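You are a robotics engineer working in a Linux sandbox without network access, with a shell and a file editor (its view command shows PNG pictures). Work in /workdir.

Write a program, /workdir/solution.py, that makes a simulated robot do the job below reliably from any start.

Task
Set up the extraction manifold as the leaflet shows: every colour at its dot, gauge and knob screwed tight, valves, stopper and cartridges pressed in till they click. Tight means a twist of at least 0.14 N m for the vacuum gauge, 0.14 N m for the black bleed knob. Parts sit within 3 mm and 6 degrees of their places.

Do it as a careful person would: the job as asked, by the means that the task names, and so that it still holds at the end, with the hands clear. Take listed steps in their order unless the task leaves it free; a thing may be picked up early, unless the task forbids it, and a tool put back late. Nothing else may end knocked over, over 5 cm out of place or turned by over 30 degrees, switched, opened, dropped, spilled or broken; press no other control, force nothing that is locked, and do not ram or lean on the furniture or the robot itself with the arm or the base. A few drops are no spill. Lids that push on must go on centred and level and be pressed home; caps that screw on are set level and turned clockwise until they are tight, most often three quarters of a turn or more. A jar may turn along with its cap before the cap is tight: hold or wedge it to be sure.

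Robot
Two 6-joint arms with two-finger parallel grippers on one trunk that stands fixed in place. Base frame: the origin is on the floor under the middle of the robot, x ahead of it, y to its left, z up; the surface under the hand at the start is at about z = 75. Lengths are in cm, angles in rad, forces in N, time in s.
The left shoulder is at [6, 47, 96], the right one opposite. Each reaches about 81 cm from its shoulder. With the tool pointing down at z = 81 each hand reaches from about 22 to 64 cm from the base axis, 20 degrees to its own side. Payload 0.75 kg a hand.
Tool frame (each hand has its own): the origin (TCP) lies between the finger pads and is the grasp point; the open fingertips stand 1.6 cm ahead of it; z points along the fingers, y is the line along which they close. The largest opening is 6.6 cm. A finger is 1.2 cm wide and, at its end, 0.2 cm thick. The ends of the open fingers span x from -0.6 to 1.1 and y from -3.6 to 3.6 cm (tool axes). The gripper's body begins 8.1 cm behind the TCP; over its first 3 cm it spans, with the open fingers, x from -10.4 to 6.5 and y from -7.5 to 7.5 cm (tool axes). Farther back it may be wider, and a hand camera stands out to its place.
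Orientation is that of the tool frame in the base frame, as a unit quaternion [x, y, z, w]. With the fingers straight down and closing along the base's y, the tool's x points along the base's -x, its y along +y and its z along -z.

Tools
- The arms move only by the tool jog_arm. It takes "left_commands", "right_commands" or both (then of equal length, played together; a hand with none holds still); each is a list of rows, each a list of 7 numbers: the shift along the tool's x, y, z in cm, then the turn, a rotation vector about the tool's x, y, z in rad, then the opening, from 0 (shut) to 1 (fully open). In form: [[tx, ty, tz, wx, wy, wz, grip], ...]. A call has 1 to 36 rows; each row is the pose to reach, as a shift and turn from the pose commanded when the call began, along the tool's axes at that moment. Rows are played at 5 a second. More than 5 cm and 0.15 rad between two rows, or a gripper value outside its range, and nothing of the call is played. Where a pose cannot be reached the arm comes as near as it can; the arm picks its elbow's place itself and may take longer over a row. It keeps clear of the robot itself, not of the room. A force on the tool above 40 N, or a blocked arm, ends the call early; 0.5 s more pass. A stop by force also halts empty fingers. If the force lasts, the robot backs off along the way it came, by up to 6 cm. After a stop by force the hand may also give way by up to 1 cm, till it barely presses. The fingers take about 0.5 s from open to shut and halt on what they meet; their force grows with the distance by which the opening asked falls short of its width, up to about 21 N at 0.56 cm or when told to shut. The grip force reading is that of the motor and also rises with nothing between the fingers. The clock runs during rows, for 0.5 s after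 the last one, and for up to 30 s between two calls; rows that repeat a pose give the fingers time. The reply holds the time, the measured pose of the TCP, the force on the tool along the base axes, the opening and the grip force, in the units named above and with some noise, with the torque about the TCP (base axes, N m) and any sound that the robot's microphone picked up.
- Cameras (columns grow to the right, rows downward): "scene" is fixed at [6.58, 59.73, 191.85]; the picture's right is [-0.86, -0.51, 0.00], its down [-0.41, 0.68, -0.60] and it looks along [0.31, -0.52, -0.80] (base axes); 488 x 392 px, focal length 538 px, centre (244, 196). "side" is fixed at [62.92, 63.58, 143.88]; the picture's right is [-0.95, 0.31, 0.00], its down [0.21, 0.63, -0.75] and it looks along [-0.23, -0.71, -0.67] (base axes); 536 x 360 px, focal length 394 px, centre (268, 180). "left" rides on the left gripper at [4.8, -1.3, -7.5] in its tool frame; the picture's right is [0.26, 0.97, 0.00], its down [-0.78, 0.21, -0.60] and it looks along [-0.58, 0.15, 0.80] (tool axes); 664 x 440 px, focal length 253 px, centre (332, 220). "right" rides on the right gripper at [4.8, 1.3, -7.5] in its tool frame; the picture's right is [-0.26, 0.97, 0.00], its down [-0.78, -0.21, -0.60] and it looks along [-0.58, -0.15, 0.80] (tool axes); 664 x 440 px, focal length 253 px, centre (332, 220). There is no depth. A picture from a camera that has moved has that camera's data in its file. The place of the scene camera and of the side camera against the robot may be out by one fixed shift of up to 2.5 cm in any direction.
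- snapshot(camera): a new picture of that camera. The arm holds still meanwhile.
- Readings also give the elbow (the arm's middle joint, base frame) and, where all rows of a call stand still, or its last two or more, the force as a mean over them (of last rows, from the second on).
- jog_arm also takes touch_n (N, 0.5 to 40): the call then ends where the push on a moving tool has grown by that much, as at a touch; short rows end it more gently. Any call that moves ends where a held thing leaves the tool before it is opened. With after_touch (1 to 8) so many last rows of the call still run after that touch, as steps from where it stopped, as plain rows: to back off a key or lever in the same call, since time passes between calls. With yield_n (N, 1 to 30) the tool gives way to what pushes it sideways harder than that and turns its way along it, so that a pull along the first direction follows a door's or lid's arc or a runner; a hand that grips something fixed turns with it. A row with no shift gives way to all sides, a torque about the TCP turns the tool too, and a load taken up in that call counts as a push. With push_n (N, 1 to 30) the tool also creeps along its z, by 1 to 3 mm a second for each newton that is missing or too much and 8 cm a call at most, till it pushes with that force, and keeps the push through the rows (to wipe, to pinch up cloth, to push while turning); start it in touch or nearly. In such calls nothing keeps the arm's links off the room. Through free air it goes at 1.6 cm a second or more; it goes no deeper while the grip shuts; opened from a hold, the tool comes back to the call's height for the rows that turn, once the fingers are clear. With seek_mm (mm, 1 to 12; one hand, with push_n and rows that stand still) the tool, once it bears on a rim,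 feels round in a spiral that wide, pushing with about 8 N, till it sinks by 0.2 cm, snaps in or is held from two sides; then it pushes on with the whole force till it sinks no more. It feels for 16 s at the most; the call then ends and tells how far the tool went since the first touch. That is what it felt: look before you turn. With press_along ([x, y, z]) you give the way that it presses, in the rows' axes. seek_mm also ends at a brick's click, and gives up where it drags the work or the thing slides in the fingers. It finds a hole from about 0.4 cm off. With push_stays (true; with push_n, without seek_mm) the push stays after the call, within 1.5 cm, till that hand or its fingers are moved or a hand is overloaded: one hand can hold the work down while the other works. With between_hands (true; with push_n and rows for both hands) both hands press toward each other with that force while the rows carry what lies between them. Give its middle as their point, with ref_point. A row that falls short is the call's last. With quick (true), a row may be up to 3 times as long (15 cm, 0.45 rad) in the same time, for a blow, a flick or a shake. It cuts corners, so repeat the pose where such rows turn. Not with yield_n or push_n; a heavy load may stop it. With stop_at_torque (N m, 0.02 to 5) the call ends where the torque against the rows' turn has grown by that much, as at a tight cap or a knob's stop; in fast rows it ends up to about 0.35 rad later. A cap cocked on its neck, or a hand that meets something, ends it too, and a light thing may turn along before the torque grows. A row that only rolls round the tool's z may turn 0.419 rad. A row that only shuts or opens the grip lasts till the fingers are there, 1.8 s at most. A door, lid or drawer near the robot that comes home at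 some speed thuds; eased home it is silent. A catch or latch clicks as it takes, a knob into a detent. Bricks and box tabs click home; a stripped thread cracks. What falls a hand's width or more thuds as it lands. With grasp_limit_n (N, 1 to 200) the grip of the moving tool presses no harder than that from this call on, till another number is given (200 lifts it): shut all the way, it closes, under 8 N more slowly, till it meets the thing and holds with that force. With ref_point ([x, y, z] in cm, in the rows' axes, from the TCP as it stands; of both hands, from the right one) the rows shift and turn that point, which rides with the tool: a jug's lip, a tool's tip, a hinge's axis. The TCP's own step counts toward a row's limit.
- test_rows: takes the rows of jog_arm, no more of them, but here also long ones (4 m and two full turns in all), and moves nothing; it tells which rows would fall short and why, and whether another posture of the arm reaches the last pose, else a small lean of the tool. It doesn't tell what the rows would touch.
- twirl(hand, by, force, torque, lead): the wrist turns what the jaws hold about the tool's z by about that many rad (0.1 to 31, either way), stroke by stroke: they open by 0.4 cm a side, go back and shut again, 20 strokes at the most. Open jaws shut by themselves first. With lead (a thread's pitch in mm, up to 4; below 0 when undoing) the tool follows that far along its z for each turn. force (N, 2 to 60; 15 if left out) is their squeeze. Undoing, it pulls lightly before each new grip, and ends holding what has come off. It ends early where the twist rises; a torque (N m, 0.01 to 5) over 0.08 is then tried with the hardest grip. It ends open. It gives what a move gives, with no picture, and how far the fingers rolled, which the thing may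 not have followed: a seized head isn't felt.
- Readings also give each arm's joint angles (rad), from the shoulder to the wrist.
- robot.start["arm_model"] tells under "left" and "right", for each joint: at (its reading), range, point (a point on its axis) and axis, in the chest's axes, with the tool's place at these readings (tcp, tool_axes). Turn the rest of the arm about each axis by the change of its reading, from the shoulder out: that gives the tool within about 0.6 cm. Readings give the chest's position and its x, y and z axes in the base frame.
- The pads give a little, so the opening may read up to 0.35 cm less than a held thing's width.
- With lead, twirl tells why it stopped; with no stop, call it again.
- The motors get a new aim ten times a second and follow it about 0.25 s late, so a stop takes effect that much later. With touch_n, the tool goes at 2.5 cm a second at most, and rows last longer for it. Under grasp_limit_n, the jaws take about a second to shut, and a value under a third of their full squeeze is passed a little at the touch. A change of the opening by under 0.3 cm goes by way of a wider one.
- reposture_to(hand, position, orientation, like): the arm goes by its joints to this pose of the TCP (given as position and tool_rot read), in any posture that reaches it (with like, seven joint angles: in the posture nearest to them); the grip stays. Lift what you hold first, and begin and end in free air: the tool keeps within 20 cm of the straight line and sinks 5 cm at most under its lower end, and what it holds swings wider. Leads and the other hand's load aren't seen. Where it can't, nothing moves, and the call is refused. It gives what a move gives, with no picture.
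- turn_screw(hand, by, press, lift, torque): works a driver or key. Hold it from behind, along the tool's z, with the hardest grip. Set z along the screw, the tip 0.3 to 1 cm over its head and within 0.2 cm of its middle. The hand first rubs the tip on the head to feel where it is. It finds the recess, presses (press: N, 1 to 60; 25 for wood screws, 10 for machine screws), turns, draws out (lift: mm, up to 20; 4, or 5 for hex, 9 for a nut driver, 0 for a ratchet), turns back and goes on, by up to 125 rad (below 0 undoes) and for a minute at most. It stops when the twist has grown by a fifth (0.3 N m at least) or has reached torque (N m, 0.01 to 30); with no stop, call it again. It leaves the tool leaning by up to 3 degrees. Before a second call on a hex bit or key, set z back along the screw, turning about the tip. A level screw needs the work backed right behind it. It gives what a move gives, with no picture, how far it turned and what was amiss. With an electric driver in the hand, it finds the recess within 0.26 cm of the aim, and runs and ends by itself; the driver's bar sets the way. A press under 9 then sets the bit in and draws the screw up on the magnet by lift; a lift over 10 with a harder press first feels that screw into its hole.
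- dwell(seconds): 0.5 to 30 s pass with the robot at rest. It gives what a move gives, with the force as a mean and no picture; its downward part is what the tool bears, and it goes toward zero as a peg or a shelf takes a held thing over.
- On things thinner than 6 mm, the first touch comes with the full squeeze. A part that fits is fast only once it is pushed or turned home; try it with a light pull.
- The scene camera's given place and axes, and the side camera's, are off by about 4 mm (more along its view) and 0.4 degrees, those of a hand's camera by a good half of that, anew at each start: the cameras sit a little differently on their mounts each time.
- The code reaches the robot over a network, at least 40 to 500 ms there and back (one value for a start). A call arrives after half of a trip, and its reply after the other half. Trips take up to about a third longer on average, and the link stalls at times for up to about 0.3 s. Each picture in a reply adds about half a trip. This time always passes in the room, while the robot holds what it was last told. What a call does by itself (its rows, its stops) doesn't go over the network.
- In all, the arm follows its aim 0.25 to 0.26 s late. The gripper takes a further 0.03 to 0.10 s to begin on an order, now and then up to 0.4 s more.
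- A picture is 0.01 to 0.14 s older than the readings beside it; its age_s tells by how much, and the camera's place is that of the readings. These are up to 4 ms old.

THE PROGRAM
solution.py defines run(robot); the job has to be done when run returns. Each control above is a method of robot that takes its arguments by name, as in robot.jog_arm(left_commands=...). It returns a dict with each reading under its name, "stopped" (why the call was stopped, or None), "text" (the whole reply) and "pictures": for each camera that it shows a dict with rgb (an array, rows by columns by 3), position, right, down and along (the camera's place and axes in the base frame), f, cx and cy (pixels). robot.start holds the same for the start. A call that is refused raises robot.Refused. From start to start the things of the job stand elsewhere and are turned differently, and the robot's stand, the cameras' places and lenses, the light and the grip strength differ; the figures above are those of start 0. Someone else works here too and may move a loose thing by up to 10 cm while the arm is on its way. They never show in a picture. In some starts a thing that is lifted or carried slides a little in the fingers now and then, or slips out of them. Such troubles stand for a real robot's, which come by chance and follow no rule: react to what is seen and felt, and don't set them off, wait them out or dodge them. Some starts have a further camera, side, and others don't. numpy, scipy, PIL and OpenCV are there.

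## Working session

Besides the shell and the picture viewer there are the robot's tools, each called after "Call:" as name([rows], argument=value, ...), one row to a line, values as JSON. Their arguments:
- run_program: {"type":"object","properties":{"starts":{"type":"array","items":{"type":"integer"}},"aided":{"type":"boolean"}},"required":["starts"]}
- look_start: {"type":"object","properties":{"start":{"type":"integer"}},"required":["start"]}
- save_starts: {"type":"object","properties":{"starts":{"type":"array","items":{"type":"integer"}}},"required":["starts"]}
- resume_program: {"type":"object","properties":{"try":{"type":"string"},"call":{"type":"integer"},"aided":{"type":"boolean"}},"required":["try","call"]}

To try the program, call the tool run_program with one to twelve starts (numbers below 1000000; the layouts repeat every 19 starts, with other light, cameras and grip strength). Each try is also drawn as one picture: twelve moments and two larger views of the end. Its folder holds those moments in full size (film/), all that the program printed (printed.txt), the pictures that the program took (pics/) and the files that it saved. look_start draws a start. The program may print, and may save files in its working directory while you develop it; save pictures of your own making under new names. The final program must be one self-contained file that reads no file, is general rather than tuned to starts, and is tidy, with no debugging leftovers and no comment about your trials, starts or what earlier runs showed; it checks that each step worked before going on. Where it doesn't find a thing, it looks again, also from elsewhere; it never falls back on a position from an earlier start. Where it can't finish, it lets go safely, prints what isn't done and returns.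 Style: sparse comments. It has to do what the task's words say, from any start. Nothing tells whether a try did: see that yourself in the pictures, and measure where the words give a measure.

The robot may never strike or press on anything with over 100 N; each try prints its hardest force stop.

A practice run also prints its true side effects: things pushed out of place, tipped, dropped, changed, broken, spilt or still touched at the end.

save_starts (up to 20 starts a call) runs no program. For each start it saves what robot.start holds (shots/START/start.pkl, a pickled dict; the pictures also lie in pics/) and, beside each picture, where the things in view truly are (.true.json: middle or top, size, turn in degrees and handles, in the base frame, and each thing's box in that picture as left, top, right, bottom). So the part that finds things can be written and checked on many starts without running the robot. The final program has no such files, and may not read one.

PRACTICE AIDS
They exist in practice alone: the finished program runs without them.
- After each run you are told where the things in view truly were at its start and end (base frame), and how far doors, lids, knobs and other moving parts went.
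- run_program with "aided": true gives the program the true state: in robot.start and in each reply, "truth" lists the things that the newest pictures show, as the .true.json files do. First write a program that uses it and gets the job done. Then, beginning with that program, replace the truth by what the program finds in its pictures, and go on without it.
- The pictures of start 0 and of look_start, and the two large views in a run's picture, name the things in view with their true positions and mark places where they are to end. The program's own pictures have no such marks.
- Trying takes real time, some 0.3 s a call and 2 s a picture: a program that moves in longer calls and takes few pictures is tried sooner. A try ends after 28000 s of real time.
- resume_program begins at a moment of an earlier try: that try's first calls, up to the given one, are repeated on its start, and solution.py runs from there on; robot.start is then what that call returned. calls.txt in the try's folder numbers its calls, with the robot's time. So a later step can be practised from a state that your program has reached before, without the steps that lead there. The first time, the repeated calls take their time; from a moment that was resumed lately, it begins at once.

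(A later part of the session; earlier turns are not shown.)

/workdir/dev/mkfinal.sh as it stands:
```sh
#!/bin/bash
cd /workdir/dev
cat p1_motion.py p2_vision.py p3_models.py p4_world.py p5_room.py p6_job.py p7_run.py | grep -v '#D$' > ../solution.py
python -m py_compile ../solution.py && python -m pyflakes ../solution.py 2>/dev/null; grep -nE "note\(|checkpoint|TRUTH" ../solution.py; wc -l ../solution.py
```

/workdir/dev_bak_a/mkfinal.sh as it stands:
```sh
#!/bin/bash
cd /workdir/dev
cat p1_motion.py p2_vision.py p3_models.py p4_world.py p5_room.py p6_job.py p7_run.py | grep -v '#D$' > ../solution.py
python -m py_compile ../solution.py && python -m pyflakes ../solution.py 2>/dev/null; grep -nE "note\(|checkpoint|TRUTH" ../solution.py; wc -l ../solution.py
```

```bash
cd /workdir/dev; cat p6_job.py | sed -n 480,970p; cat p7_run.py
```

```text
        for home, place, needed in ((thing, seat, 2), (*part.slot, 1)) * (part.home is None):
            self.find(home)
            part.rest(home, frame(place))
            p = at(world.where(part), [0, 0, part.grasp])
            arm, sightings = self.nearer_arm(p), 0
            for turn in (0.5, -0.5):
                self.look_at(arm, p, arm.bearing(p) + turn, 20, home)
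                sightings += world.locate(arm, self.shot, part, 0, 0.2, 0.4, 0.05)
            if sightings >= needed:
                return
            part.rest(None, last)
        if part.home is None:
            if part.kind not in PORTS:
                raise Impasse(f"the {part.name} is lost")
            self.stand_up(part)

    def clear_hands(self):
        """After a trouble: puts down what is still held and lifts the hands clear."""
        for arm in self.arms:
            try:
                if arm.load is not None:
                    self.go(arm, self.clear(arm, arm.pose), step=1.)
                    if isinstance(arm.load, Part):
                        self.put_back(arm, self.taken_at)
                    else:
                        self.travel(arm, self.taken_at)
                        self.world.put(arm.load, arm.pose @ arm.hold, 0.5, 0.05)
            except Exception as trouble:
                print(f"clearing the {arm.name} hand: {trouble}")
                note('TROUBLE', traceback.format_exc()[-400:])  #D
            try:
                if isinstance(arm.load, Part):
                    arm.load.rest(None, arm.pose @ arm.hold)
                if arm.grip == 0:
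                    self.let_go(arm, arm.read("opening") + 1.1)
                if self.clear(arm, arm.pose)[2, 3] > arm.pose[2, 3] + 0.1:
                    self.go(arm, self.clear(arm, arm.pose), step=1.)
            except Exception as trouble:
                print(f"clearing the {arm.name} hand: {trouble}")
                note('TROUBLE', traceback.format_exc()[-400:])  #D


class Job(Hands):
    def move_chamber(self, wish):
        chamber, grips, z = self.world.chamber, [], RIM - 1.3
        for arm, side, flip in itertools.product(self.arms, (1, -1), (0, np.pi)):
            grips += [Grip(arm, [x, side * 4.59, z], flip, 0, 0.6, 3., "slide") for x in (-6, 0, 6)]
            grips += [Grip(arm, [side * 10.97, 0, z], flip + np.pi / 2, 0, 0.6, 3., motion)
                      for motion in ("slide", (-side * 9.8, 0, 0))]

        def shortfall(states):
            off = states - wish
            distance, turn = np.hypot(off[..., 0], off[..., 1]), np.abs(wrap(2 * off[..., 2]))
            return np.maximum(distance - 0.3, 0) + 15 * np.maximum(turn - 0.3, 0)

        self.drag(chamber, grips, wish, shortfall, 1.8)

    def find_knob(self):
        world, arm = self.world, self.left
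        knob = world.parts["knob"] = Part("knob")
        knob.rest(world.stand, frame([-3.5, 0, world.stand.seat]))
        sightings = 0
        for turn in (0.9, -0.9, 0.3, -0.3):
            p = at(world.where(knob), [0, 0, 2])
            self.look_at(arm, p, arm.bearing(p) + turn, 22, world.stand)
            sightings += world.locate(arm, self.shot, knob, 2.)
            if sightings == 2:
                break
        if not sightings:
            knob.rest(None, world.where(knob))

    def start_thread(self, arm, part, stud):
        world, chamber, depth = self.world, self.world.chamber, THREADS[part.kind][0]
        T = self.pick(arm, part, world.pose(chamber) @ frame(stud), 1.)
        T = frame(T[:3, 3], rot_z(arm.bearing(T[:3, 3]) + 1.1 - heading(-T[:2, 0])) @ T[:3, :3])
        aim = self.part_aim(arm, chamber, stud, T)
        for first in (6, 2.5, 2.5, 2.5, 2.5, 2.5):
            self.bring(arm, chamber, aim, (first, 1.5, 0.3))
            if np.linalg.norm(self.offset(arm, aim)[:2]) > 0.22:
                continue
            self.go(arm, aim(-depth), step=0.3)
            self.check(arm, arm.lean_on(3))
            note('set on', self.offset(arm, aim))  #D
            pivot = at(world.pose(chamber), stud)
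            turning = [nudged(aim(-depth), np.r_[0, 0, 0, 0, 0, -a], pivot) for a in np.arange(22) * 0.11]
            arm.relax()
            self.check(arm, arm.press(turning[0], 3, turning[1:]))
            self.review(arm, chamber)
            off = self.offset(arm, aim)
            note('started', off)  #D
            if -depth - 0.35 < off[2] < -0.45 * depth and np.linalg.norm(off[:2]) < 0.5:
                part.rest(chamber, frame(stud - depth * UP))
                return self.let_go(arm, part.width + 1.1)
            arm.relax()
            self.go(arm, *turning[::-1], nudged(turning[0], np.r_[0, 0, 0, 0, 0, 0.4], pivot))
        raise Trouble(f"the {part.name} does not take its thread")

    def regrip(self, arm, part, stud):
        """Rolls the open hand back and centres it on the part."""
        world = self.world
        if arm.roll(-2.6, stop_at_torque=0.2):
            self.rise(arm, 4)
            arm.roll(-2.6)
        world.loosen(world.chamber, 0.25, 0.02)
        self.look(arm, world.chamber)
        if not world.locate(arm, self.shot, part, 0, 0.2, 0.3):
            self.rise(arm, 4)
            self.inspect(arm, part)
        p = at(world.where(part), [0, 0, part.grasp + 0.05])
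        part.place = frame([*stud[:2], part.place[2, 3]])
        T = pinch(p, arm.bearing(p) + 2.6, 0, 0)
        note('stroke', part.place[2, 3] - stud[2], nudge(T, arm.pose, p))  #D
        if np.linalg.norm(arm.pose[:2, 3] - T[:2, 3]) > 1.5:
            self.travel(arm, shifted(T, 3 * UP))
        if np.abs(nudge(T, arm.pose, p) * [1, 1, 0.6, 5, 5, 0]).max() > 0.15:
            self.go(arm, shifted(T, 0.6 * UP), T, step=0.5)

    def screw(self, name):
        world, arm, chamber = self.world, self.left, self.world.chamber
        part, stud = world.parts[name], np.array([PORTS[name], 0, STUD_TOP])
        self.recover(part, chamber, stud - THREADS[name][0] * UP)
        if part.home is not chamber:
            self.move_chamber(SCREW_PLACE)
            self.start_thread(arm, part, stud)
        else:
            p = at(world.where(part), [0, 0, part.grasp + 4])
            self.travel(arm, pinch(p, arm.bearing(p) + 2.6, 0, 0))
        for _ in range(12):
            self.regrip(arm, part, stud)
            arm.jaws(0, limit=40 / part.width)
            if arm.roll(2.6, 0.25, stop_at_torque=0.08) and self.tighten(arm):
                break
            self.let_go(arm, part.width + 1.5)
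        else:
            raise Trouble(f"the {name} does not get tight")
        self.let_go(arm, part.width + 1.1)
        self.rise(arm, 5)
        self.inspect(arm, part)
        note('screwed', part.place[2, 3] - stud[2])  #D
        part.place = frame([*stud[:2], part.place[2, 3]])
        if part.place[2, 3] > stud[2] - THREADS[name][1] + 0.2:
            raise Trouble(f"the {name} binds before it is home")

    def tighten(self, arm):
        """Turns on with the hardest grip, to the thread's hard end or until the twist has long been well above tight."""
        arm.jaws(0)
        twists = []
        while arm.command[5] < ROLL_LIMIT:
            self.check(arm, arm.roll(arm.command[5] + 0.02))
            twists.append(arm.twist)
            at_end = len(twists) > 1 and twists[-1] > 0.42 and sum(twists[-2:]) > 0.75
            if at_end or (len(twists) >= 30 and np.mean(twists[-30:]) > 0.21):
                note('tighten', arm.read('grip_force'), np.array(twists))  #D
                return True
            if len(twists) > 8 and np.mean(twists[-6:]) < 0.1:
                break
        note('not tight', np.array(twists))  #D
        return False

    def fetch(self, thing, drags, lifts):
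        """Drags the rack or the lid until a hand can lift it and set it on the chamber, and lifts it."""
        world = self.world
        if thing.lie in (LOST, SEATED):
            self.find_fallen(thing)
        self.find(world.chamber)
        if thing.lie == FLAT:
            self.move_chamber(FILL_PLACE)
            self.find(thing)
        goal = world.x[world.index[world.chamber]]
        lifts = [g for g in lifts if g.strain(goal, world.bench + RIM + 1)[0] == 0]
        if not lifts:
            raise Trouble("the chamber is out of reach")

        def shortfalls(states):
            ground, level = Ground(world, 1., thing), world.bench + thing.level - 0.1
            return np.array([g.strain(states, world.bench + 7)[0] +
                             np.sqrt((ground.depth(carried(states, g.points, level)) > 0).sum(-1)) for g in lifts])

        if thing.lie == FLAT:
            self.drag(thing, drags, goal + [17, 0, 0], lambda states: shortfalls(states).min(0), 0.8)
            state = world.x[world.index[thing]]
            costs = 10 * shortfalls(state) + [g.strain(state, world.bench)[1] for g in lifts]
        else:
            costs = [sum(g.arm.strain(shifted(world.pose(thing) @ g.T, z * UP)) for z in (0, 12)) for g in lifts]
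            thing.lie = LOST
        grip = lifts[np.argmin(np.add(costs, [2 * g.strain(goal, world.bench + RIM)[1] for g in lifts]))]
        note('lift', thing.name, grip.arm.name, grip.facing, np.array(costs))  #D
        arm, p = grip.arm, at(world.pose(world.chamber), [0, 0, 6])
        self.look_at(arm, p, arm.bearing(p), 28, world.chamber)
        self.take_hold(thing, grip)
        P = world.pose(thing)
        thing.known, thing.lie, thing.tilt = False, LOST, np.eye(4)
        self.lift(arm, thing, P, 2.5)
        checkpoint(self, thing.name + ' held')  #D
        for aside in (11, 15, 8):
            self.travel(arm, self.clear(arm, shifted(self.thing_aim(arm, RIM)(1.5), [aside, 0, 0])))
            if self.look(arm, *world.joined(world.chamber)):
                break
        return arm

    def check_seat(self, thing):
        """Whether the rack or the lid lies level and at its full depth. Notes its tilt where it does not."""
        world = self.world
        p = at(world.pose(world.chamber), [0, 0, thing.level + 3])
        arm, corners = self.nearer_arm(p), [[x, y, 0] for x in (-9, 9) for y in (-4, 4)]
        tall = sum(part.kind == "cartridge" for part in thing.parts) > 2
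        starts, heights = [np.eye(4)] + ON_THE_RIM * tall, []
        for turn in (0.4, -0.4, 0.9):
            self.look_at(arm, p, arm.bearing(p) + turn, 28, world.chamber)
            thing.tilt = np.eye(4)
            T, C, others = world.pose(thing), arm.camera(self.shot.T), world.scenery(thing)
            fit = best_fit(Fit(self.shot, C, thing.solids, T @ S, SEAT_SPREAD, at(T, [0, 0, 2]), others) for S in starts)
            raised = at(fit.T, corners)[:, 2] - world.bench - thing.level
            note('seat', thing.name, round(fit.share, 2), round(fit.count), raised, fit.T[:2, 3] - world.pose(world.chamber)[:2, 3])  #D
            if fit.share > 0.55 and fit.count > 30:
                world.put(thing, fit.T, 0.2, 0.02)
                heights.append(raised.max())
                if np.mean(heights) < 0.35:
                    self.look(arm, thing)
                    thing.doubtful = False
                    return True
                thing.tilt = inv(world.pose(thing)) @ fit.T
        return False

    def settled(self, thing, level):
        """Whether the rack or the lid, let go over the chamber, has come to lie in its place."""
        world = self.world
        thing.lie, thing.level, thing.tilt = LOST, level, np.eye(4)
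        for _ in range(2):
            world.put(thing, world.pose(world.chamber), 0.2, 0.02)
            if self.check_seat(thing):
                thing.lie = SEATED
                return True
            self.find(world.chamber)
        return False

    def in_place(self, thing, level):
        world = self.world
        if thing.lie == LOST:
            self.find_fallen(thing)
        T, seat = world.pose(thing), world.pose(world.chamber) @ frame(level * UP)
        return gap(T, seat) < 1.3 and T[2, 3] < seat[2, 3] + (0.2 if thing is world.lid else 1) and self.settled(thing, level)

    def tip_in(self, rack):
        """Where the rack hangs on its side in the chamber's mouth, nudges its foot off the rim. Else False."""
        world = self.world
        P = world.pose(rack)
        x, y, z = at(inv(world.pose(world.chamber)), P[:3, 3])
        if abs(P[2, 1]) < 0.5 or z > RIM or np.hypot(x, y) > 4:
            return False
        inward, shelf = flat(heading(P[:2, 2])), [0, 1.95 * np.sign(P[2, 1]), 1.7]

        def aim(facing):
            return pinch(at(world.pose(rack), shelf) + 0.2 * UP - 0.85 * inward, facing)

        arm, facing = min(itertools.product(self.arms, heading(inward) + np.array([0.5, -0.5]) * np.pi),
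                          key=lambda option: option[0].strain(aim(option[1])))
        self.use(arm)
        arm.jaws(0)
        self.close_in(arm, rack, lambda: aim(facing), (9, 3.5))
        rack.lie = LOST
        self.go(arm, shifted(aim(facing), 2.2 * inward), step=0.3)
        note('tipped', arm.name, (arm.pose - aim(facing))[:3, 3], arm.read('force'))  #D
        self.rise(arm, 8)
        arm.jaws(FULL_OPEN)
        return True

    def dip(self, arm, aim):
        """Starts the rack in with one corner first, and levels it along the walls."""
        world = self.world
        side = np.sign(at(inv(world.pose(world.chamber)), arm.shoulder)) * [1, 1, 0]
        corner = side * [10.5, 4.1, 0]

        def pose(roll, pitch, inward, depth):
            T = frame(corner - inward * side + (RIM - depth) * UP, spin([-side[1] * roll, side[0] * pitch, 0]))
            return world.pose(world.chamber) @ T @ frame(-corner) @ inv(arm.hold)

        for _ in range(3):
            self.travel(arm, self.within_reach(arm, aim(3.5)), 2.)
            self.review(arm)
            self.go(arm, pose(0.22, 0.08, 0.45, -0.9), pose(0.22, 0.08, 0.45, 0.85), pose(0.22, 0.08, -0.3, 0.9),
                    pose(0.22, 0, -0.3, 1.), pose(0.1, 0, -0.3, 1.1), pose(0, 0, -0.1, 1.3), aim(-1.5), step=0.4)
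            self.review(arm)
            note('dipped', self.offset(arm, aim), (arm.pose @ arm.hold)[:2, 2], arm.read('opening'))  #D
            if at(arm.pose @ arm.hold, shell(world.rack.body[:1]))[:, 2].max() < world.bench + RIM - 0.4:
                return
        raise Trouble("the rack does not go in")

    def set_rack(self):
        world, rack, chamber = self.world, self.world.rack, self.world.chamber
        drags = [Grip(arm, [end * 10.1, 0, 7.3], side * np.pi / 2, lean, 0.4, 2.4)
                 for arm, end, side, lean in itertools.product(self.arms, (1, -1), (1, -1), (0, 0.3, 0.55))]
        lifts = [Grip(arm, [0, 0, RACK_TOP + 0.2], facing, 0, 3.9, 5.4) for arm in self.arms for facing in (0, np.pi)]
        for _ in range(4):
            if self.in_place(rack, FLOOR):
                return
            if not self.tip_in(rack):
                break
        arm = self.fetch(rack, drags, lifts)
        aim = self.thing_aim(arm, RIM)
        self.dip(arm, aim)
        # Any deeper, and the backs of the fingers wedge between the walls.
        self.go(arm, aim(FLOOR - RIM + 1.4), step=1.)
        note('down', self.offset(arm, aim), arm.read('opening'))  #D
        if self.offset(arm, aim)[2] > FLOOR - RIM + 2.6:
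            raise Trouble("the rack sticks in the chamber")
        self.let_go(arm, 4.35)
        note('open', arm.read('opening'))  #D
        world.put(rack, world.pose(chamber))
        self.rise(arm, 8)
        if not self.settled(rack, FLOOR):
            raise Trouble("the rack is not seated")

    def set_tube(self, colour):
        world, arm, rack = self.world, self.left, self.world.rack
        if rack.lie != SEATED:
            raise Impasse("the rack is not in the chamber")
        part, seat = world.parts[f"{colour} tube"], frame([DOTS[colour], 0, TUBE_SEAT])
        self.recover(part, rack, seat[:3, 3])
        T = self.pick(arm, part, world.pose(rack) @ seat, RIM - FLOOR + 0.5)
        aim = self.part_aim(arm, rack, [DOTS[colour], 0, RACK_TOP], T)
        self.enter(arm, rack, aim, 5.5, 1.5)
        self.go(arm, aim(TUBE_SEAT + 0.1 - RACK_TOP), step=0.8)
        note('down', self.offset(arm, aim))  #D
        self.let_go(arm, part.width + 0.9)
        part.rest(rack, seat)
        self.rise(arm, 5)
        if self.inspect(arm, part)[2] > 0.5:
            raise Trouble(f"the {part.name} stands too high")

    def set_lid(self):
        world, lid, chamber = self.world, self.world.lid, self.world.chamber
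        drags = [Grip(arm, [end * 8, 0, SOCKET_TOP + 0.15], facing, lean, 1.22, 2.2) for arm, end, facing, lean in
                 itertools.product(self.arms, (1, -1), np.arange(12) * np.pi / 6, (0, 0.3, 0.55, 0.78))]
        lifts = [Grip(arm, [0, 0, 2.55], facing, 0, 2.9, 4.6) for arm in self.arms for facing in (0, np.pi)]
        if len(world.rack.parts) < len(COLOURS):
            raise Impasse("not all the tubes are in the chamber")
        if self.in_place(lid, RIM - PLUG):
            return
        arm = self.fetch(lid, drags, lifts)
        aim = self.thing_aim(arm, RIM)
        self.enter(arm, chamber, aim, 2.5, PLUG + 0.15)
        self.check(arm, arm.lean_on(6))
        note('down', self.offset(arm, aim), arm.read('opening'))  #D
        self.let_go(arm, 4.6)
        world.put(lid, world.pose(chamber))
        self.rise(arm, 5)
        if not self.settled(lid, RIM - PLUG):
            raise Trouble("the lid is not seated")

    def reseat_lid(self):
        """Slides a lid that has come to ride on the rim downhill, by its stopper or a valve, until it drops in."""
        world, lid = self.world, self.world.lid
        if not lid.parts:
            return self.set_lid()
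        for _ in range(4):
            if self.check_seat(lid):
                return
            self.find(lid)
            if lid.tilt[2, 2] < 1:
                part = min(lid.parts, key=lambda part: part.length)
                arm, seat = self.nearer_arm(world.where(part)[:3, 3]), part.place
                downhill = flat(heading(world.pose(lid)[:2, 2]))
                try:
                    self.pick(arm, part, world.where(part), 0)
                    T = shifted(arm.pose, (world.bench + lid.level + seat[2, 3] - (arm.pose @ arm.hold)[2, 3]) * UP)
                    self.check(arm, arm.press(arm.pose, 2, [shifted(T, 0.9 * downhill)], 0.2))
                    arm.relax()
                    self.check(arm, arm.lean_on(8, 0.1))
                finally:
                    self.let_go(arm, part.width + 1.1)
                    part.rest(lid, seat)
                self.rise(arm, 4)
                lid.tilt = np.eye(4)
                world.put(lid, shifted(world.pose(lid), 0.5 * downhill), 0.5, 0.03)
        raise Impasse("the lid is not seated")

    def click_in(self, arm, aim):
        """Presses harder and harder, short of what would make the part slide in the fingers."""
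        clicks = self.link.clicks
        self.go(arm, aim(min(self.offset(arm, aim)[2], -0.5)), step=0.3)
        note('entered', self.offset(arm, aim))  #D
        for force, sink in ((5, 0.2), (2.5, 0.1), (3, 0), (3, 0)):
            if self.link.clicks == clicks and np.linalg.norm(self.offset(arm, aim)[:2]) < 0.35:
                self.check(arm, arm.lean_on(force, sink))

    def popped(self):
        return self.link.clicks < sum(part.clicked for part in self.world.parts.values())

    def plug(self, part):
        world, arm, lid = self.world, self.right, self.world.lid
        name, mouth = part.name, np.array([DOTS[part.colour or "black"], 0, SOCKET_TOP])
        if lid.lie == FLAT:
            raise Impasse("the lid is not on the chamber")
        if lid.lie != SEATED or lid.doubtful:
            self.reseat_lid()
        if part.kind == "cartridge":
            valve = world.parts[f"{part.colour} valve"]
            if valve.home is not lid:
                raise Impasse(f"the {valve.name} is missing")
            mouth[2] += valve.length - TIP
        self.recover(part, lid, mouth - TIP * UP)
        inside, clicks = part.home is lid, self.link.clicks
        aim = self.part_aim(arm, lid, mouth, self.pick(arm, part, world.pose(lid) @ frame(mouth), 3))
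        # A part that has gone in is never drawn out again, since the lid would come up with it.
        for first in (4, 2.5, 2.5, 2.5, 2.5):
            if not inside:
                self.bring(arm, lid, aim, (first, 1.3, 0.3))
                if np.linalg.norm(self.offset(arm, aim)[:2]) > 0.2:
                    continue
            if not part.clicked or self.popped():
                self.click_in(arm, aim)
                arm.relax()
            part.clicked |= self.link.clicks > clicks
            note('clicked' if part.clicked else 'no click', self.offset(arm, aim))  #D
            if part.clicked:
                inside = True
                break
            self.review(arm, lid)
            inside = inside or self.offset(arm, aim)[2] < -0.15
        if not inside:
            raise Trouble(f"the {name} does not go in")
        for _ in range(2):
            straight = aim(self.offset(arm, aim)[2])
            if np.linalg.norm((arm.pose - straight)[:2, 3]) > 0.13:
                self.go(arm, straight)
                note('straightened', self.offset(arm, aim))  #D
        self.leave(arm, part, lid, frame(mouth - TIP * UP))
        off = self.inspect(arm, part)
        if not part.clicked:
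            raise Trouble(f"the {name} has not clicked")
        if np.linalg.norm(off[:2]) > 0.22:
            raise Trouble(f"the {name} leans")
        part.place = frame(mouth - TIP * UP)

    def look_over(self):
        """Makes sure that the last parts have left the lid and the earlier ones as they were."""
        arm, lid = self.right, self.world.lid
        if lid.lie != SEATED:
            raise Impasse("the lid is not on the chamber")
        self.reseat_lid()
        self.use(arm)
        for part in [part for part in lid.parts if part.kind != "valve"]:
            if self.popped() or (part.kind == "cartridge" and np.linalg.norm(self.inspect(arm, part)[:2]) > 0.27):
                self.plug(part)
        if self.popped():
            raise Trouble("a part has come loose")

    def far_first(self, arm, colours):
        T = self.world.pose(self.world.chamber)
        return sorted(colours, key=lambda colour: -np.linalg.norm(at(T, [DOTS[colour], 0, 0]) - arm.shoulder))

    def steps(self):
        parts = self.world.parts
        yield "finding the knob", self.find_knob
        for name in PORTS:
            yield f"screwing the {name} on", self.screw, name
        yield "setting the rack in", self.set_rack
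        for colour in self.far_first(self.left, COLOURS):
            yield f"setting the {colour} tube in", self.set_tube, colour
        yield "setting the lid on", self.set_lid
        names = ["stopper" if colour == "black" else f"{colour} valve" for colour in self.far_first(self.right, DOTS)]
        for name in names + [f"{colour} cartridge" for colour in self.far_first(self.right, COLOURS)]:
            yield f"pressing the {name} in", self.plug, parts[name]
        yield "checking the manifold", self.look_over

    def attempt(self, title, step, *arguments):
        for _ in range(8):
            try:
                step(*arguments)
                return True
            except Exception as trouble:
                print(f"{title}: {trouble}")
                note('TROUBLE', title, trouble, '' if isinstance(trouble, Trouble) else traceback.format_exc())  #D
                self.clear_hands()
                self.patience -= 1
                if isinstance(trouble, Impasse) or self.patience <= 0:
                    break
        return False

    def withdraw(self):
        for arm in self.arms:
            self.travel(arm, self.rest_pose(arm))


def run(robot):
    job = Job(robot)
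    if job.attempt("finding the things", job.survey):
        undone = [title for title, *step in job.steps() if not job.attempt(title, *step)]
    else:
        undone = ["the whole job"]
    job.attempt("drawing the hands back", job.withdraw)
    print("Not done: " + "; ".join(undone) if undone else "The manifold is set up.")
```

```bash
cd /workdir/dev; ./mkfinal.sh; python unused.py; wc -l ../solution.py; sed -n 1,420p ../solution.py
```

```text
2190 ../solution.py
def run 2183
[1672]
2190 ../solution.py
"""Sets up the extraction manifold: knob and gauge, rack, tubes, lid, valves and stopper, cartridges."""
import copy
import functools
import itertools
import re

import cv2
import numpy as np
from scipy.optimize import linear_sum_assignment
from scipy.spatial.transform import Rotation

UP = np.array([0., 0., 1.])
UPPER, BEND, FORE, HAND = np.hypot(30, 5.955), np.arctan2(5.955, 30), 30., 20.
ROLL_LIMIT = 2.95
FULL_OPEN = 6.6
STIFFNESS = np.array([43., 265., 227., 10.4, 37., 10.4])
# What sets a hand off from its readings: joint offsets, passing joint errors, sag, shoulder place, camera mount.
ERROR_SPREAD = np.repeat([0.02, 0.05, 0.0008, 0.002, 0.008, 0.2, 0.004, 0.25, 0.005], [3, 3, 3, 3, 3, 3, 3, 3, 3])


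class Trouble(Exception):
    """Something went wrong that another attempt may mend."""


class Impasse(Trouble):
    """Another attempt is of no use."""


# ---------------------------------------------------------------- geometry

def unit(v):
    return v / np.linalg.norm(v, axis=-1, keepdims=True)


def wrap(a):
    return (a + np.pi) % (2 * np.pi) - np.pi


def spin(w):
    return Rotation.from_rotvec(w).as_matrix()


def unspin(R):
    return Rotation.from_matrix(R).as_rotvec()


def rot_y(a):
    c, s = np.cos(a), np.sin(a)
    return np.array([[c, 0, s], [0, 1, 0], [-s, 0, c]])


def rot_z(a):
    c, s = np.cos(a), np.sin(a)
    return np.array([[c, -s, 0], [s, c, 0], [0, 0, 1]])


def frame(p=(0, 0, 0), R=np.eye(3)):
    T = np.eye(4)
    T[:3, :3], T[:3, 3] = R, p
    return T


def inv(T):
    return frame(-T[:3, :3].T @ T[:3, 3], T[:3, :3].T)


def at(T, p):
    return np.asarray(p, float) @ T[:3, :3].T + T[:3, 3]


def shifted(T, d):
    return frame(T[:3, 3] + d, T[:3, :3])


def heading(v):
    return np.arctan2(v[1], v[0])


def flat(a):
    return np.array([np.cos(a), np.sin(a), 0.])


def tool(p, facing, lean=0.):
    """Tool pose with level jaws; the fingers lean from straight down toward the heading `facing`."""
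    return frame(p, rot_z(facing) @ rot_y(-lean) @ np.diag([-1., 1., -1.]))


def pinch(p, facing, lean=0., across=0.27):
    """The same, with the middle of the pads at p."""
    T = tool([0, 0, 0], facing, lean)
    return shifted(T, p - at(T, [across, 0, 0.9]))


def nudged(T, x, pivot):
    """T shifted by x[:3] and turned by x[3:] about the pivot, all along base axes."""
    R = spin(x[3:])
    return frame(pivot + x[:3] + R @ (T[:3, 3] - pivot), R @ T[:3, :3])


def nudge(A, B, pivot):
    """The shift and turn about the pivot that take A to B."""
    D = B @ inv(A)
    return np.r_[at(D, pivot) - pivot, unspin(D[:3, :3])]


def gap(A, B):
    """How far two poses are apart, with a turn counted at 8 cm from its axis."""
    return np.linalg.norm(nudge(A, B, A[:3, 3]) * [1, 1, 1, 8, 8, 8])


def blend(A, B, t):
    return frame(A[:3, 3] + t * (B[:3, 3] - A[:3, 3]), A[:3, :3] @ spin(t * unspin(A[:3, :3].T @ B[:3, :3])))


# ---------------------------------------------------------------- arms

class Arm:
    """Moves one arm by its readings and leads each joint's command across its friction band."""

    def __init__(self, link, name):
        self.link, self.name = link, name
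        start = link.robot.start
        model = start["arm_model"][name]
        self.shoulder = np.round(start["chest position"], 1) + model["point"][1]
        self.sense = np.sign(model["axis"][0][2])
        self.signs = np.array([self.sense, 1, 1, self.sense, 1, self.sense])
        self.grip, self.load, self.hold = 1., None, np.eye(4)
        self.errors = np.zeros(len(ERROR_SPREAD))
        self.trim = np.zeros((2, 6))
        self.way = np.zeros(6)
        self.command, self.unsure = self.joints, True

    def read(self, key):
        return self.link.now[f"{self.name}_{key}"]

    @property
    def joints(self):
        return np.delete(self.read("joint angles"), 2) * self.signs

    @property
    def reading(self):
        by_joints = self.forward(self.joints)
        by_pose = frame(self.read("position"), Rotation.from_quat(self.read("tool_rot")).as_matrix())
        return frame(self.read("position"), blend(by_joints, by_pose, 0.5)[:3, :3])

    @property
    def pose(self):
        return self.skew(self.joints) @ self.reading

    @property
    def twist(self):
        """The torque against a clockwise roll, with the wrist's own friction of about 0.05 N m."""
        return -np.dot(self.read("ft_torque"), self.reading[:3, 2])

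    def skew(self, q, errors=None):
        """The motion that takes the hand from where it is read to where it is."""
        e = self.errors if errors is None else errors
        hand, fore = 0.24 * np.sin(q[1] + q[2] + q[4]), 0.6 * np.sin(q[1] + q[2])
        sag = np.array([0, e[12] * (0.6 * np.sin(q[1] + BEND) + fore + hand), e[13] * (fore + hand), 0, e[14] * 4 * hand, 0])
        return nudged(self.forward(q + e[:6] + e[6:12] + sag), e[15:21], self.shoulder) @ inv(self.forward(q))

    def camera(self, given, errors=None):
        e = self.errors if errors is None else errors
        return self.skew(self.joints, e) @ given @ frame(e[21:24], spin(e[24:]))

    def solve(self, T, roll=0., least_bend=0.3):
        """Joint readings at which the hand truly is at T, or None."""
        q = self.inverse(T, roll, BEND)
        q = self.joints if q is None else q
        for _ in range(2):
            q = self.inverse(inv(self.skew(q)) @ T, roll, least_bend)
            if q is None:
                break
        return q

    def forward(self, q):
        R = rot_z(q[0]) @ rot_y(q[1])
        p = self.shoulder + R @ [UPPER * np.sin(BEND), 0, UPPER * np.cos(BEND)]
        R = R @ rot_y(q[2])
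        p = p + R[:, 2] * FORE
        R = R @ rot_z(q[3]) @ rot_y(q[4]) @ rot_z(q[5])
        return frame(p + R[:, 2] * HAND, R)

    def inverse(self, T, roll=0., least_bend=0.42):
        w = T[:3, 3] - T[:3, 2] * HAND - self.shoulder
        d = np.linalg.norm(w)
        bend = (d * d - UPPER ** 2 - FORE ** 2) / (2 * UPPER * FORE)
        if not -0.9 < bend < np.cos(least_bend - BEND):
            return None
        q0, q2 = heading(w), np.arccos(bend) + BEND
        q1 = np.arctan2(np.hypot(w[0], w[1]), w[2]) - np.arccos((UPPER ** 2 + d * d - FORE ** 2) / (2 * UPPER * d)) - BEND
        M = (rot_z(q0) @ rot_y(q1 + q2)).T @ T[:3, :3]
        q5 = roll + wrap(np.arctan2(M[2, 1], -M[2, 0]) - roll)
        return np.array([q0, q1, q2, np.arctan2(M[1, 2], M[0, 2]), np.arccos(np.clip(M[2, 2], -1, 1)), q5])

    def strain(self, T):
        """How awkward a pose is for the wrist: 1000 where it is out of reach or near a joint's limit."""
        q = self.solve(T, 0., 0.45)
        if q is None or not (abs(q[3]) < 1.35 and 0.2 < q[4] < 2.05 and abs(q[5]) < 2.75):
            return 1e3
        return abs(q[3]) + 0.3 * abs(q[5])

    def bearing(self, p):
        return heading(np.asarray(p)[:2] - self.shoulder[:2])

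    def band(self, q):
        """Joint minus command when the joint has last moved up (row 0) or down (row 1)."""
        out = UPPER * np.sin(q[1] + BEND) + FORE * np.sin(q[1] + q[2])
        return 1e-3 * np.array([[-3, 3, -3, -3, -5, -6], [3, out, 16, 3, 6, 6]]) + self.trim

    def track(self, poses, step=3., turn=0.12):
        """Joint values along straight lines from here through the poses."""
        here, q, out = self.pose, self.joints, []
        for T in poses:
            span = max(np.linalg.norm(T[:3, 3] - here[:3, 3]) / step,
                       np.linalg.norm(unspin(here[:3, :3].T @ T[:3, :3])) / turn)
            n = max(1, int(np.ceil(span - 1e-6)))
            for k in range(1, n + 1):
                q = self.solve(blend(here, T, k / n), q[5])
                if q is None or abs(q[5]) > ROLL_LIMIT + 0.05:
                    raise Trouble(f"the {self.name} arm cannot reach {np.round(T[:3, 3], 1)}")
                out.append(q)
            here = T
        return out

    def lead(self, path):
        """Commands that make the joints follow the path."""
        q = self.inverse(self.reading, self.joints[5], BEND)
        q = self.joints if q is None else q
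        lag, way, anchor, out = q - self.command, self.way.copy(), q.copy(), []
        for target in path:
            moved = np.abs(target - anchor) > [6e-4, 2.5e-3, 1.5e-3, 1e-3, 1e-3, 4e-3]
            way = np.where(moved, np.sign(target - anchor), way)
            low, high = self.band(target)
            short = np.abs(target - q) < 0.02
            edge = np.where(way > 0, np.where(short, np.minimum(lag, low), low),
                            np.where(short, np.maximum(lag, high), high))
            lag = np.where(moved, edge, lag)
            anchor = np.where(moved, target, anchor)
            out.append(anchor - lag)
        return out, way

    def rows(self, commands):
        back, last, out = inv(self.forward(self.command)), np.eye(4), []
        for q in commands:
            D = back @ self.forward(q)
            rolls_only = np.allclose(D[:3, 2:], np.eye(4)[:3, 2:], atol=1e-9)
            span = max(np.linalg.norm(D[:3, 3] - last[:3, 3]) / 4.9,
                       np.linalg.norm(unspin(last[:3, :3].T @ D[:3, :3])) / (0.41 if rolls_only else 0.145))
            n = max(1, int(np.ceil(span)))
            for k in range(1, n + 1):
                M = blend(last, D, k / n)
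                out.append([*M[:3, 3].tolist(), *unspin(M[:3, :3]).tolist(), self.grip])
            last = D
        return out

    def send(self, rows, **options):
        """Returns why the call was stopped, or None."""
        stopped = self.link.call("jog_arm", **{f"{self.name}_commands": rows}, **options)["stopped"]
        if stopped:
            self.command, self.unsure = self.joints - np.clip(0, *self.band(self.joints)), True
        return stopped

    def play(self, commands, **options):
        """Sends joint commands as they are."""
        rows, self.command = self.rows(commands), commands[-1]
        return self.send(rows, **options)

    def follow(self, path):
        while path:
            n, before = min(len(path), 30), self.joints
            while True:
                commands, way = self.lead(path[:n])
                if len(self.rows(commands)) <= 36 and abs(path[n - 1][5] - before[5]) < 2.6:
                    break
                n -= 1
            stopped = self.play(commands)
            if stopped:
                return stopped
            self.way = way
            self.learn(np.vstack([before, *path[:n]]))
            path = path[n:]
        return None

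    def learn(self, path):
        q, side = self.joints, (self.way < 0).astype(int)
        slid = (path[-1] - path[max(0, len(path) - 5)]) * self.way > 0.008
        miss = q - self.command - self.band(q)[side, np.arange(6)]
        self.trim[side, np.arange(6)] += 0.3 * np.clip(miss, -0.01, 0.01) * slid * (not self.unsure)
        self.trim = np.clip(self.trim, -0.012, 0.012)

    def move(self, *poses, step=3.):
        return self.follow(self.track(poses, step))

    def jacobian(self, q):
        T = self.forward(q)
        return np.stack([nudge(T, self.forward(q + 1e-5 * e), T[:3, 3]) * 1e5 for e in np.eye(6)], 1)

    def press(self, T, force, then=(), step=0.5):
        """Moves to T, strains the soft joints to push down by that many newtons, and goes on under that push."""
        n = len(self.track([T], step))
        commands, self.way = self.lead(self.track([T, *then], step))
        rising = np.linspace(0, force, int(force / 4) + 2)[1:]
        forces = np.r_[np.zeros(n), rising, np.full(len(commands) - n + 1, force)]
        commands = commands[:n] + commands[n - 1:n] * len(rising) + commands[n:] + commands[-1:]
        return self.play([q - f * self.jacobian(q)[2] / 100 / STIFFNESS for q, f in zip(commands, forces)])

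    def lean_on(self, force, sink=0.):
        """Pushes down harder by that many newtons, and lets the hand follow by `sink`."""
        q, start = self.joints, self.command.copy()
        start[1:3] = np.maximum(start, q - self.band(q)[0])[1:3]
        J = self.jacobian(q)
        step = force * J[2] / 100 / STIFFNESS + sink * np.linalg.pinv(J)[:, 2]
        return self.play([start - t * step for t in (0.5, 1, 1)])

    def roll(self, to, step=0.4, **options):
        """Turns the last joint alone."""
        commands = np.linspace(self.command, np.r_[self.command[:5], to], int(abs(to - self.command[5]) / step) + 2)[1:]
        for part in np.array_split(commands, int(abs(to - self.command[5]) / 2.9) + 1):
            stopped = self.play(part, **options)
            if stopped:
                return stopped
        return None

    def jaws(self, *widths, limit=200):
        grips = np.clip(np.divide(widths, FULL_OPEN), 0, 1).tolist()
        self.grip = grips[-1]
        self.send([[0] * 6 + [grip] for grip in grips], grasp_limit_n=limit)
        return self.read("opening")

    def relax(self):
        """Takes the strain off the joints."""
        q = self.joints
        low, high = self.band(q)
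        self.play([q - np.clip(q - self.command, low + 0.2 * (high - low), high - 0.2 * (high - low))])

    def reposture(self, q):
        """Commands a posture outright. Rows only add to the command, and a stop or a grip leaves it in doubt."""
        T = self.forward(q)
        self.link.call("reposture_to", hand=self.name, position=T[:3, 3].tolist(),
                       orientation=Rotation.from_matrix(T[:3, :3]).as_quat().tolist(),
                       like=np.insert(q * self.signs, 2, 0.).tolist())
        self.command, self.unsure = q, False


class Link:
    """The robot, its newest readings, and how many parts have clicked in and not popped out again."""

    def __init__(self, robot):
        self.robot, self.now, self.clicks = robot, robot.start, 0

    def listen(self, reply):
        for sound in re.findall(r"snap|click|pop", " ".join(re.findall(r"heard:.*", reply["text"]))):
            self.clicks += -1 if sound == "pop" else 1
        return reply

    def call(self, name, **options):
        self.now = self.listen(getattr(self.robot, name)(**options))
        return self.now

    def picture(self, camera):
        return self.listen(self.robot.snapshot(camera=camera))["pictures"][camera]


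# ---------------------------------------------------------------- solid models

class Solid:
    """A box (half sizes) or an upright cylinder (radius, radius, half height) in its own frame."""

    def __init__(self, round_, T, half, colour, weight=1., opaque=True):
        self.round, self.T, self.half = round_, T, np.array(half, float)
        self.colour, self.weight, self.opaque = np.array(colour, float), weight, opaque
        self.mark = False

    def moved(self, T):
        out = copy.copy(self)
        out.T = T @ self.T
        return out

    def telling(self):
        """Flags a solid by which its thing is told from others, and one end from the other."""
        self.mark = True
        return self

    def edges(self, eye, f):
        """Points and tangents along its edges and outline, some four pixels apart."""
        e, (a, _, c) = at(inv(self.T), eye), self.half
        pitch = 4 * max(np.linalg.norm(e), 5.) / f
        points, tangents = [], []

        def line(p, axis, half):
            n = int(np.clip(2 * half / pitch, 1, 36))
            t = np.eye(3)[axis]
            points.append(p + np.outer((np.arange(n) + 0.5) / n * 2 - 1, t) * half)
            tangents.append(np.tile(t, (n, 1)))

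        if self.round:
            n = int(np.clip(2 * np.pi * a / pitch, 10, 40))
            ring = np.arange(n) * 2 * np.pi / n
            out = np.c_[np.cos(ring), np.sin(ring), np.zeros(n)]
            for s in (1, -1) if c > 0.02 else (1,):
                seen = (s * e[2] > c) | (out @ e > a)
                points.append((out * a + [0, 0, s * c])[seen])
                tangents.append(np.cross(UP, out)[seen])
            if c > 0.1 and np.hypot(*e[:2]) > a * 1.05:
                for s in (1, -1):
                    line(a * flat(heading(e) + s * np.arccos(a / np.hypot(*e[:2]))), 2, c)
        else:
            for axis in range(3):
                i, j = (axis + 1) % 3, (axis + 2) % 3
                for si in (1, -1):
                    for sj in (1, -1):
                        if si * e[i] > self.half[i] or sj * e[j] > self.half[j]:
                            p = np.zeros(3)
                            p[i], p[j] = si * self.half[i], sj * self.half[j]
                            line(p, axis, self.half[axis])
        if not points:
            return np.zeros((0, 3)), np.zeros((0, 3))
        return at(self.T, np.vstack(points)), np.vstack(tangents) @ self.T[:3, :3].T
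```

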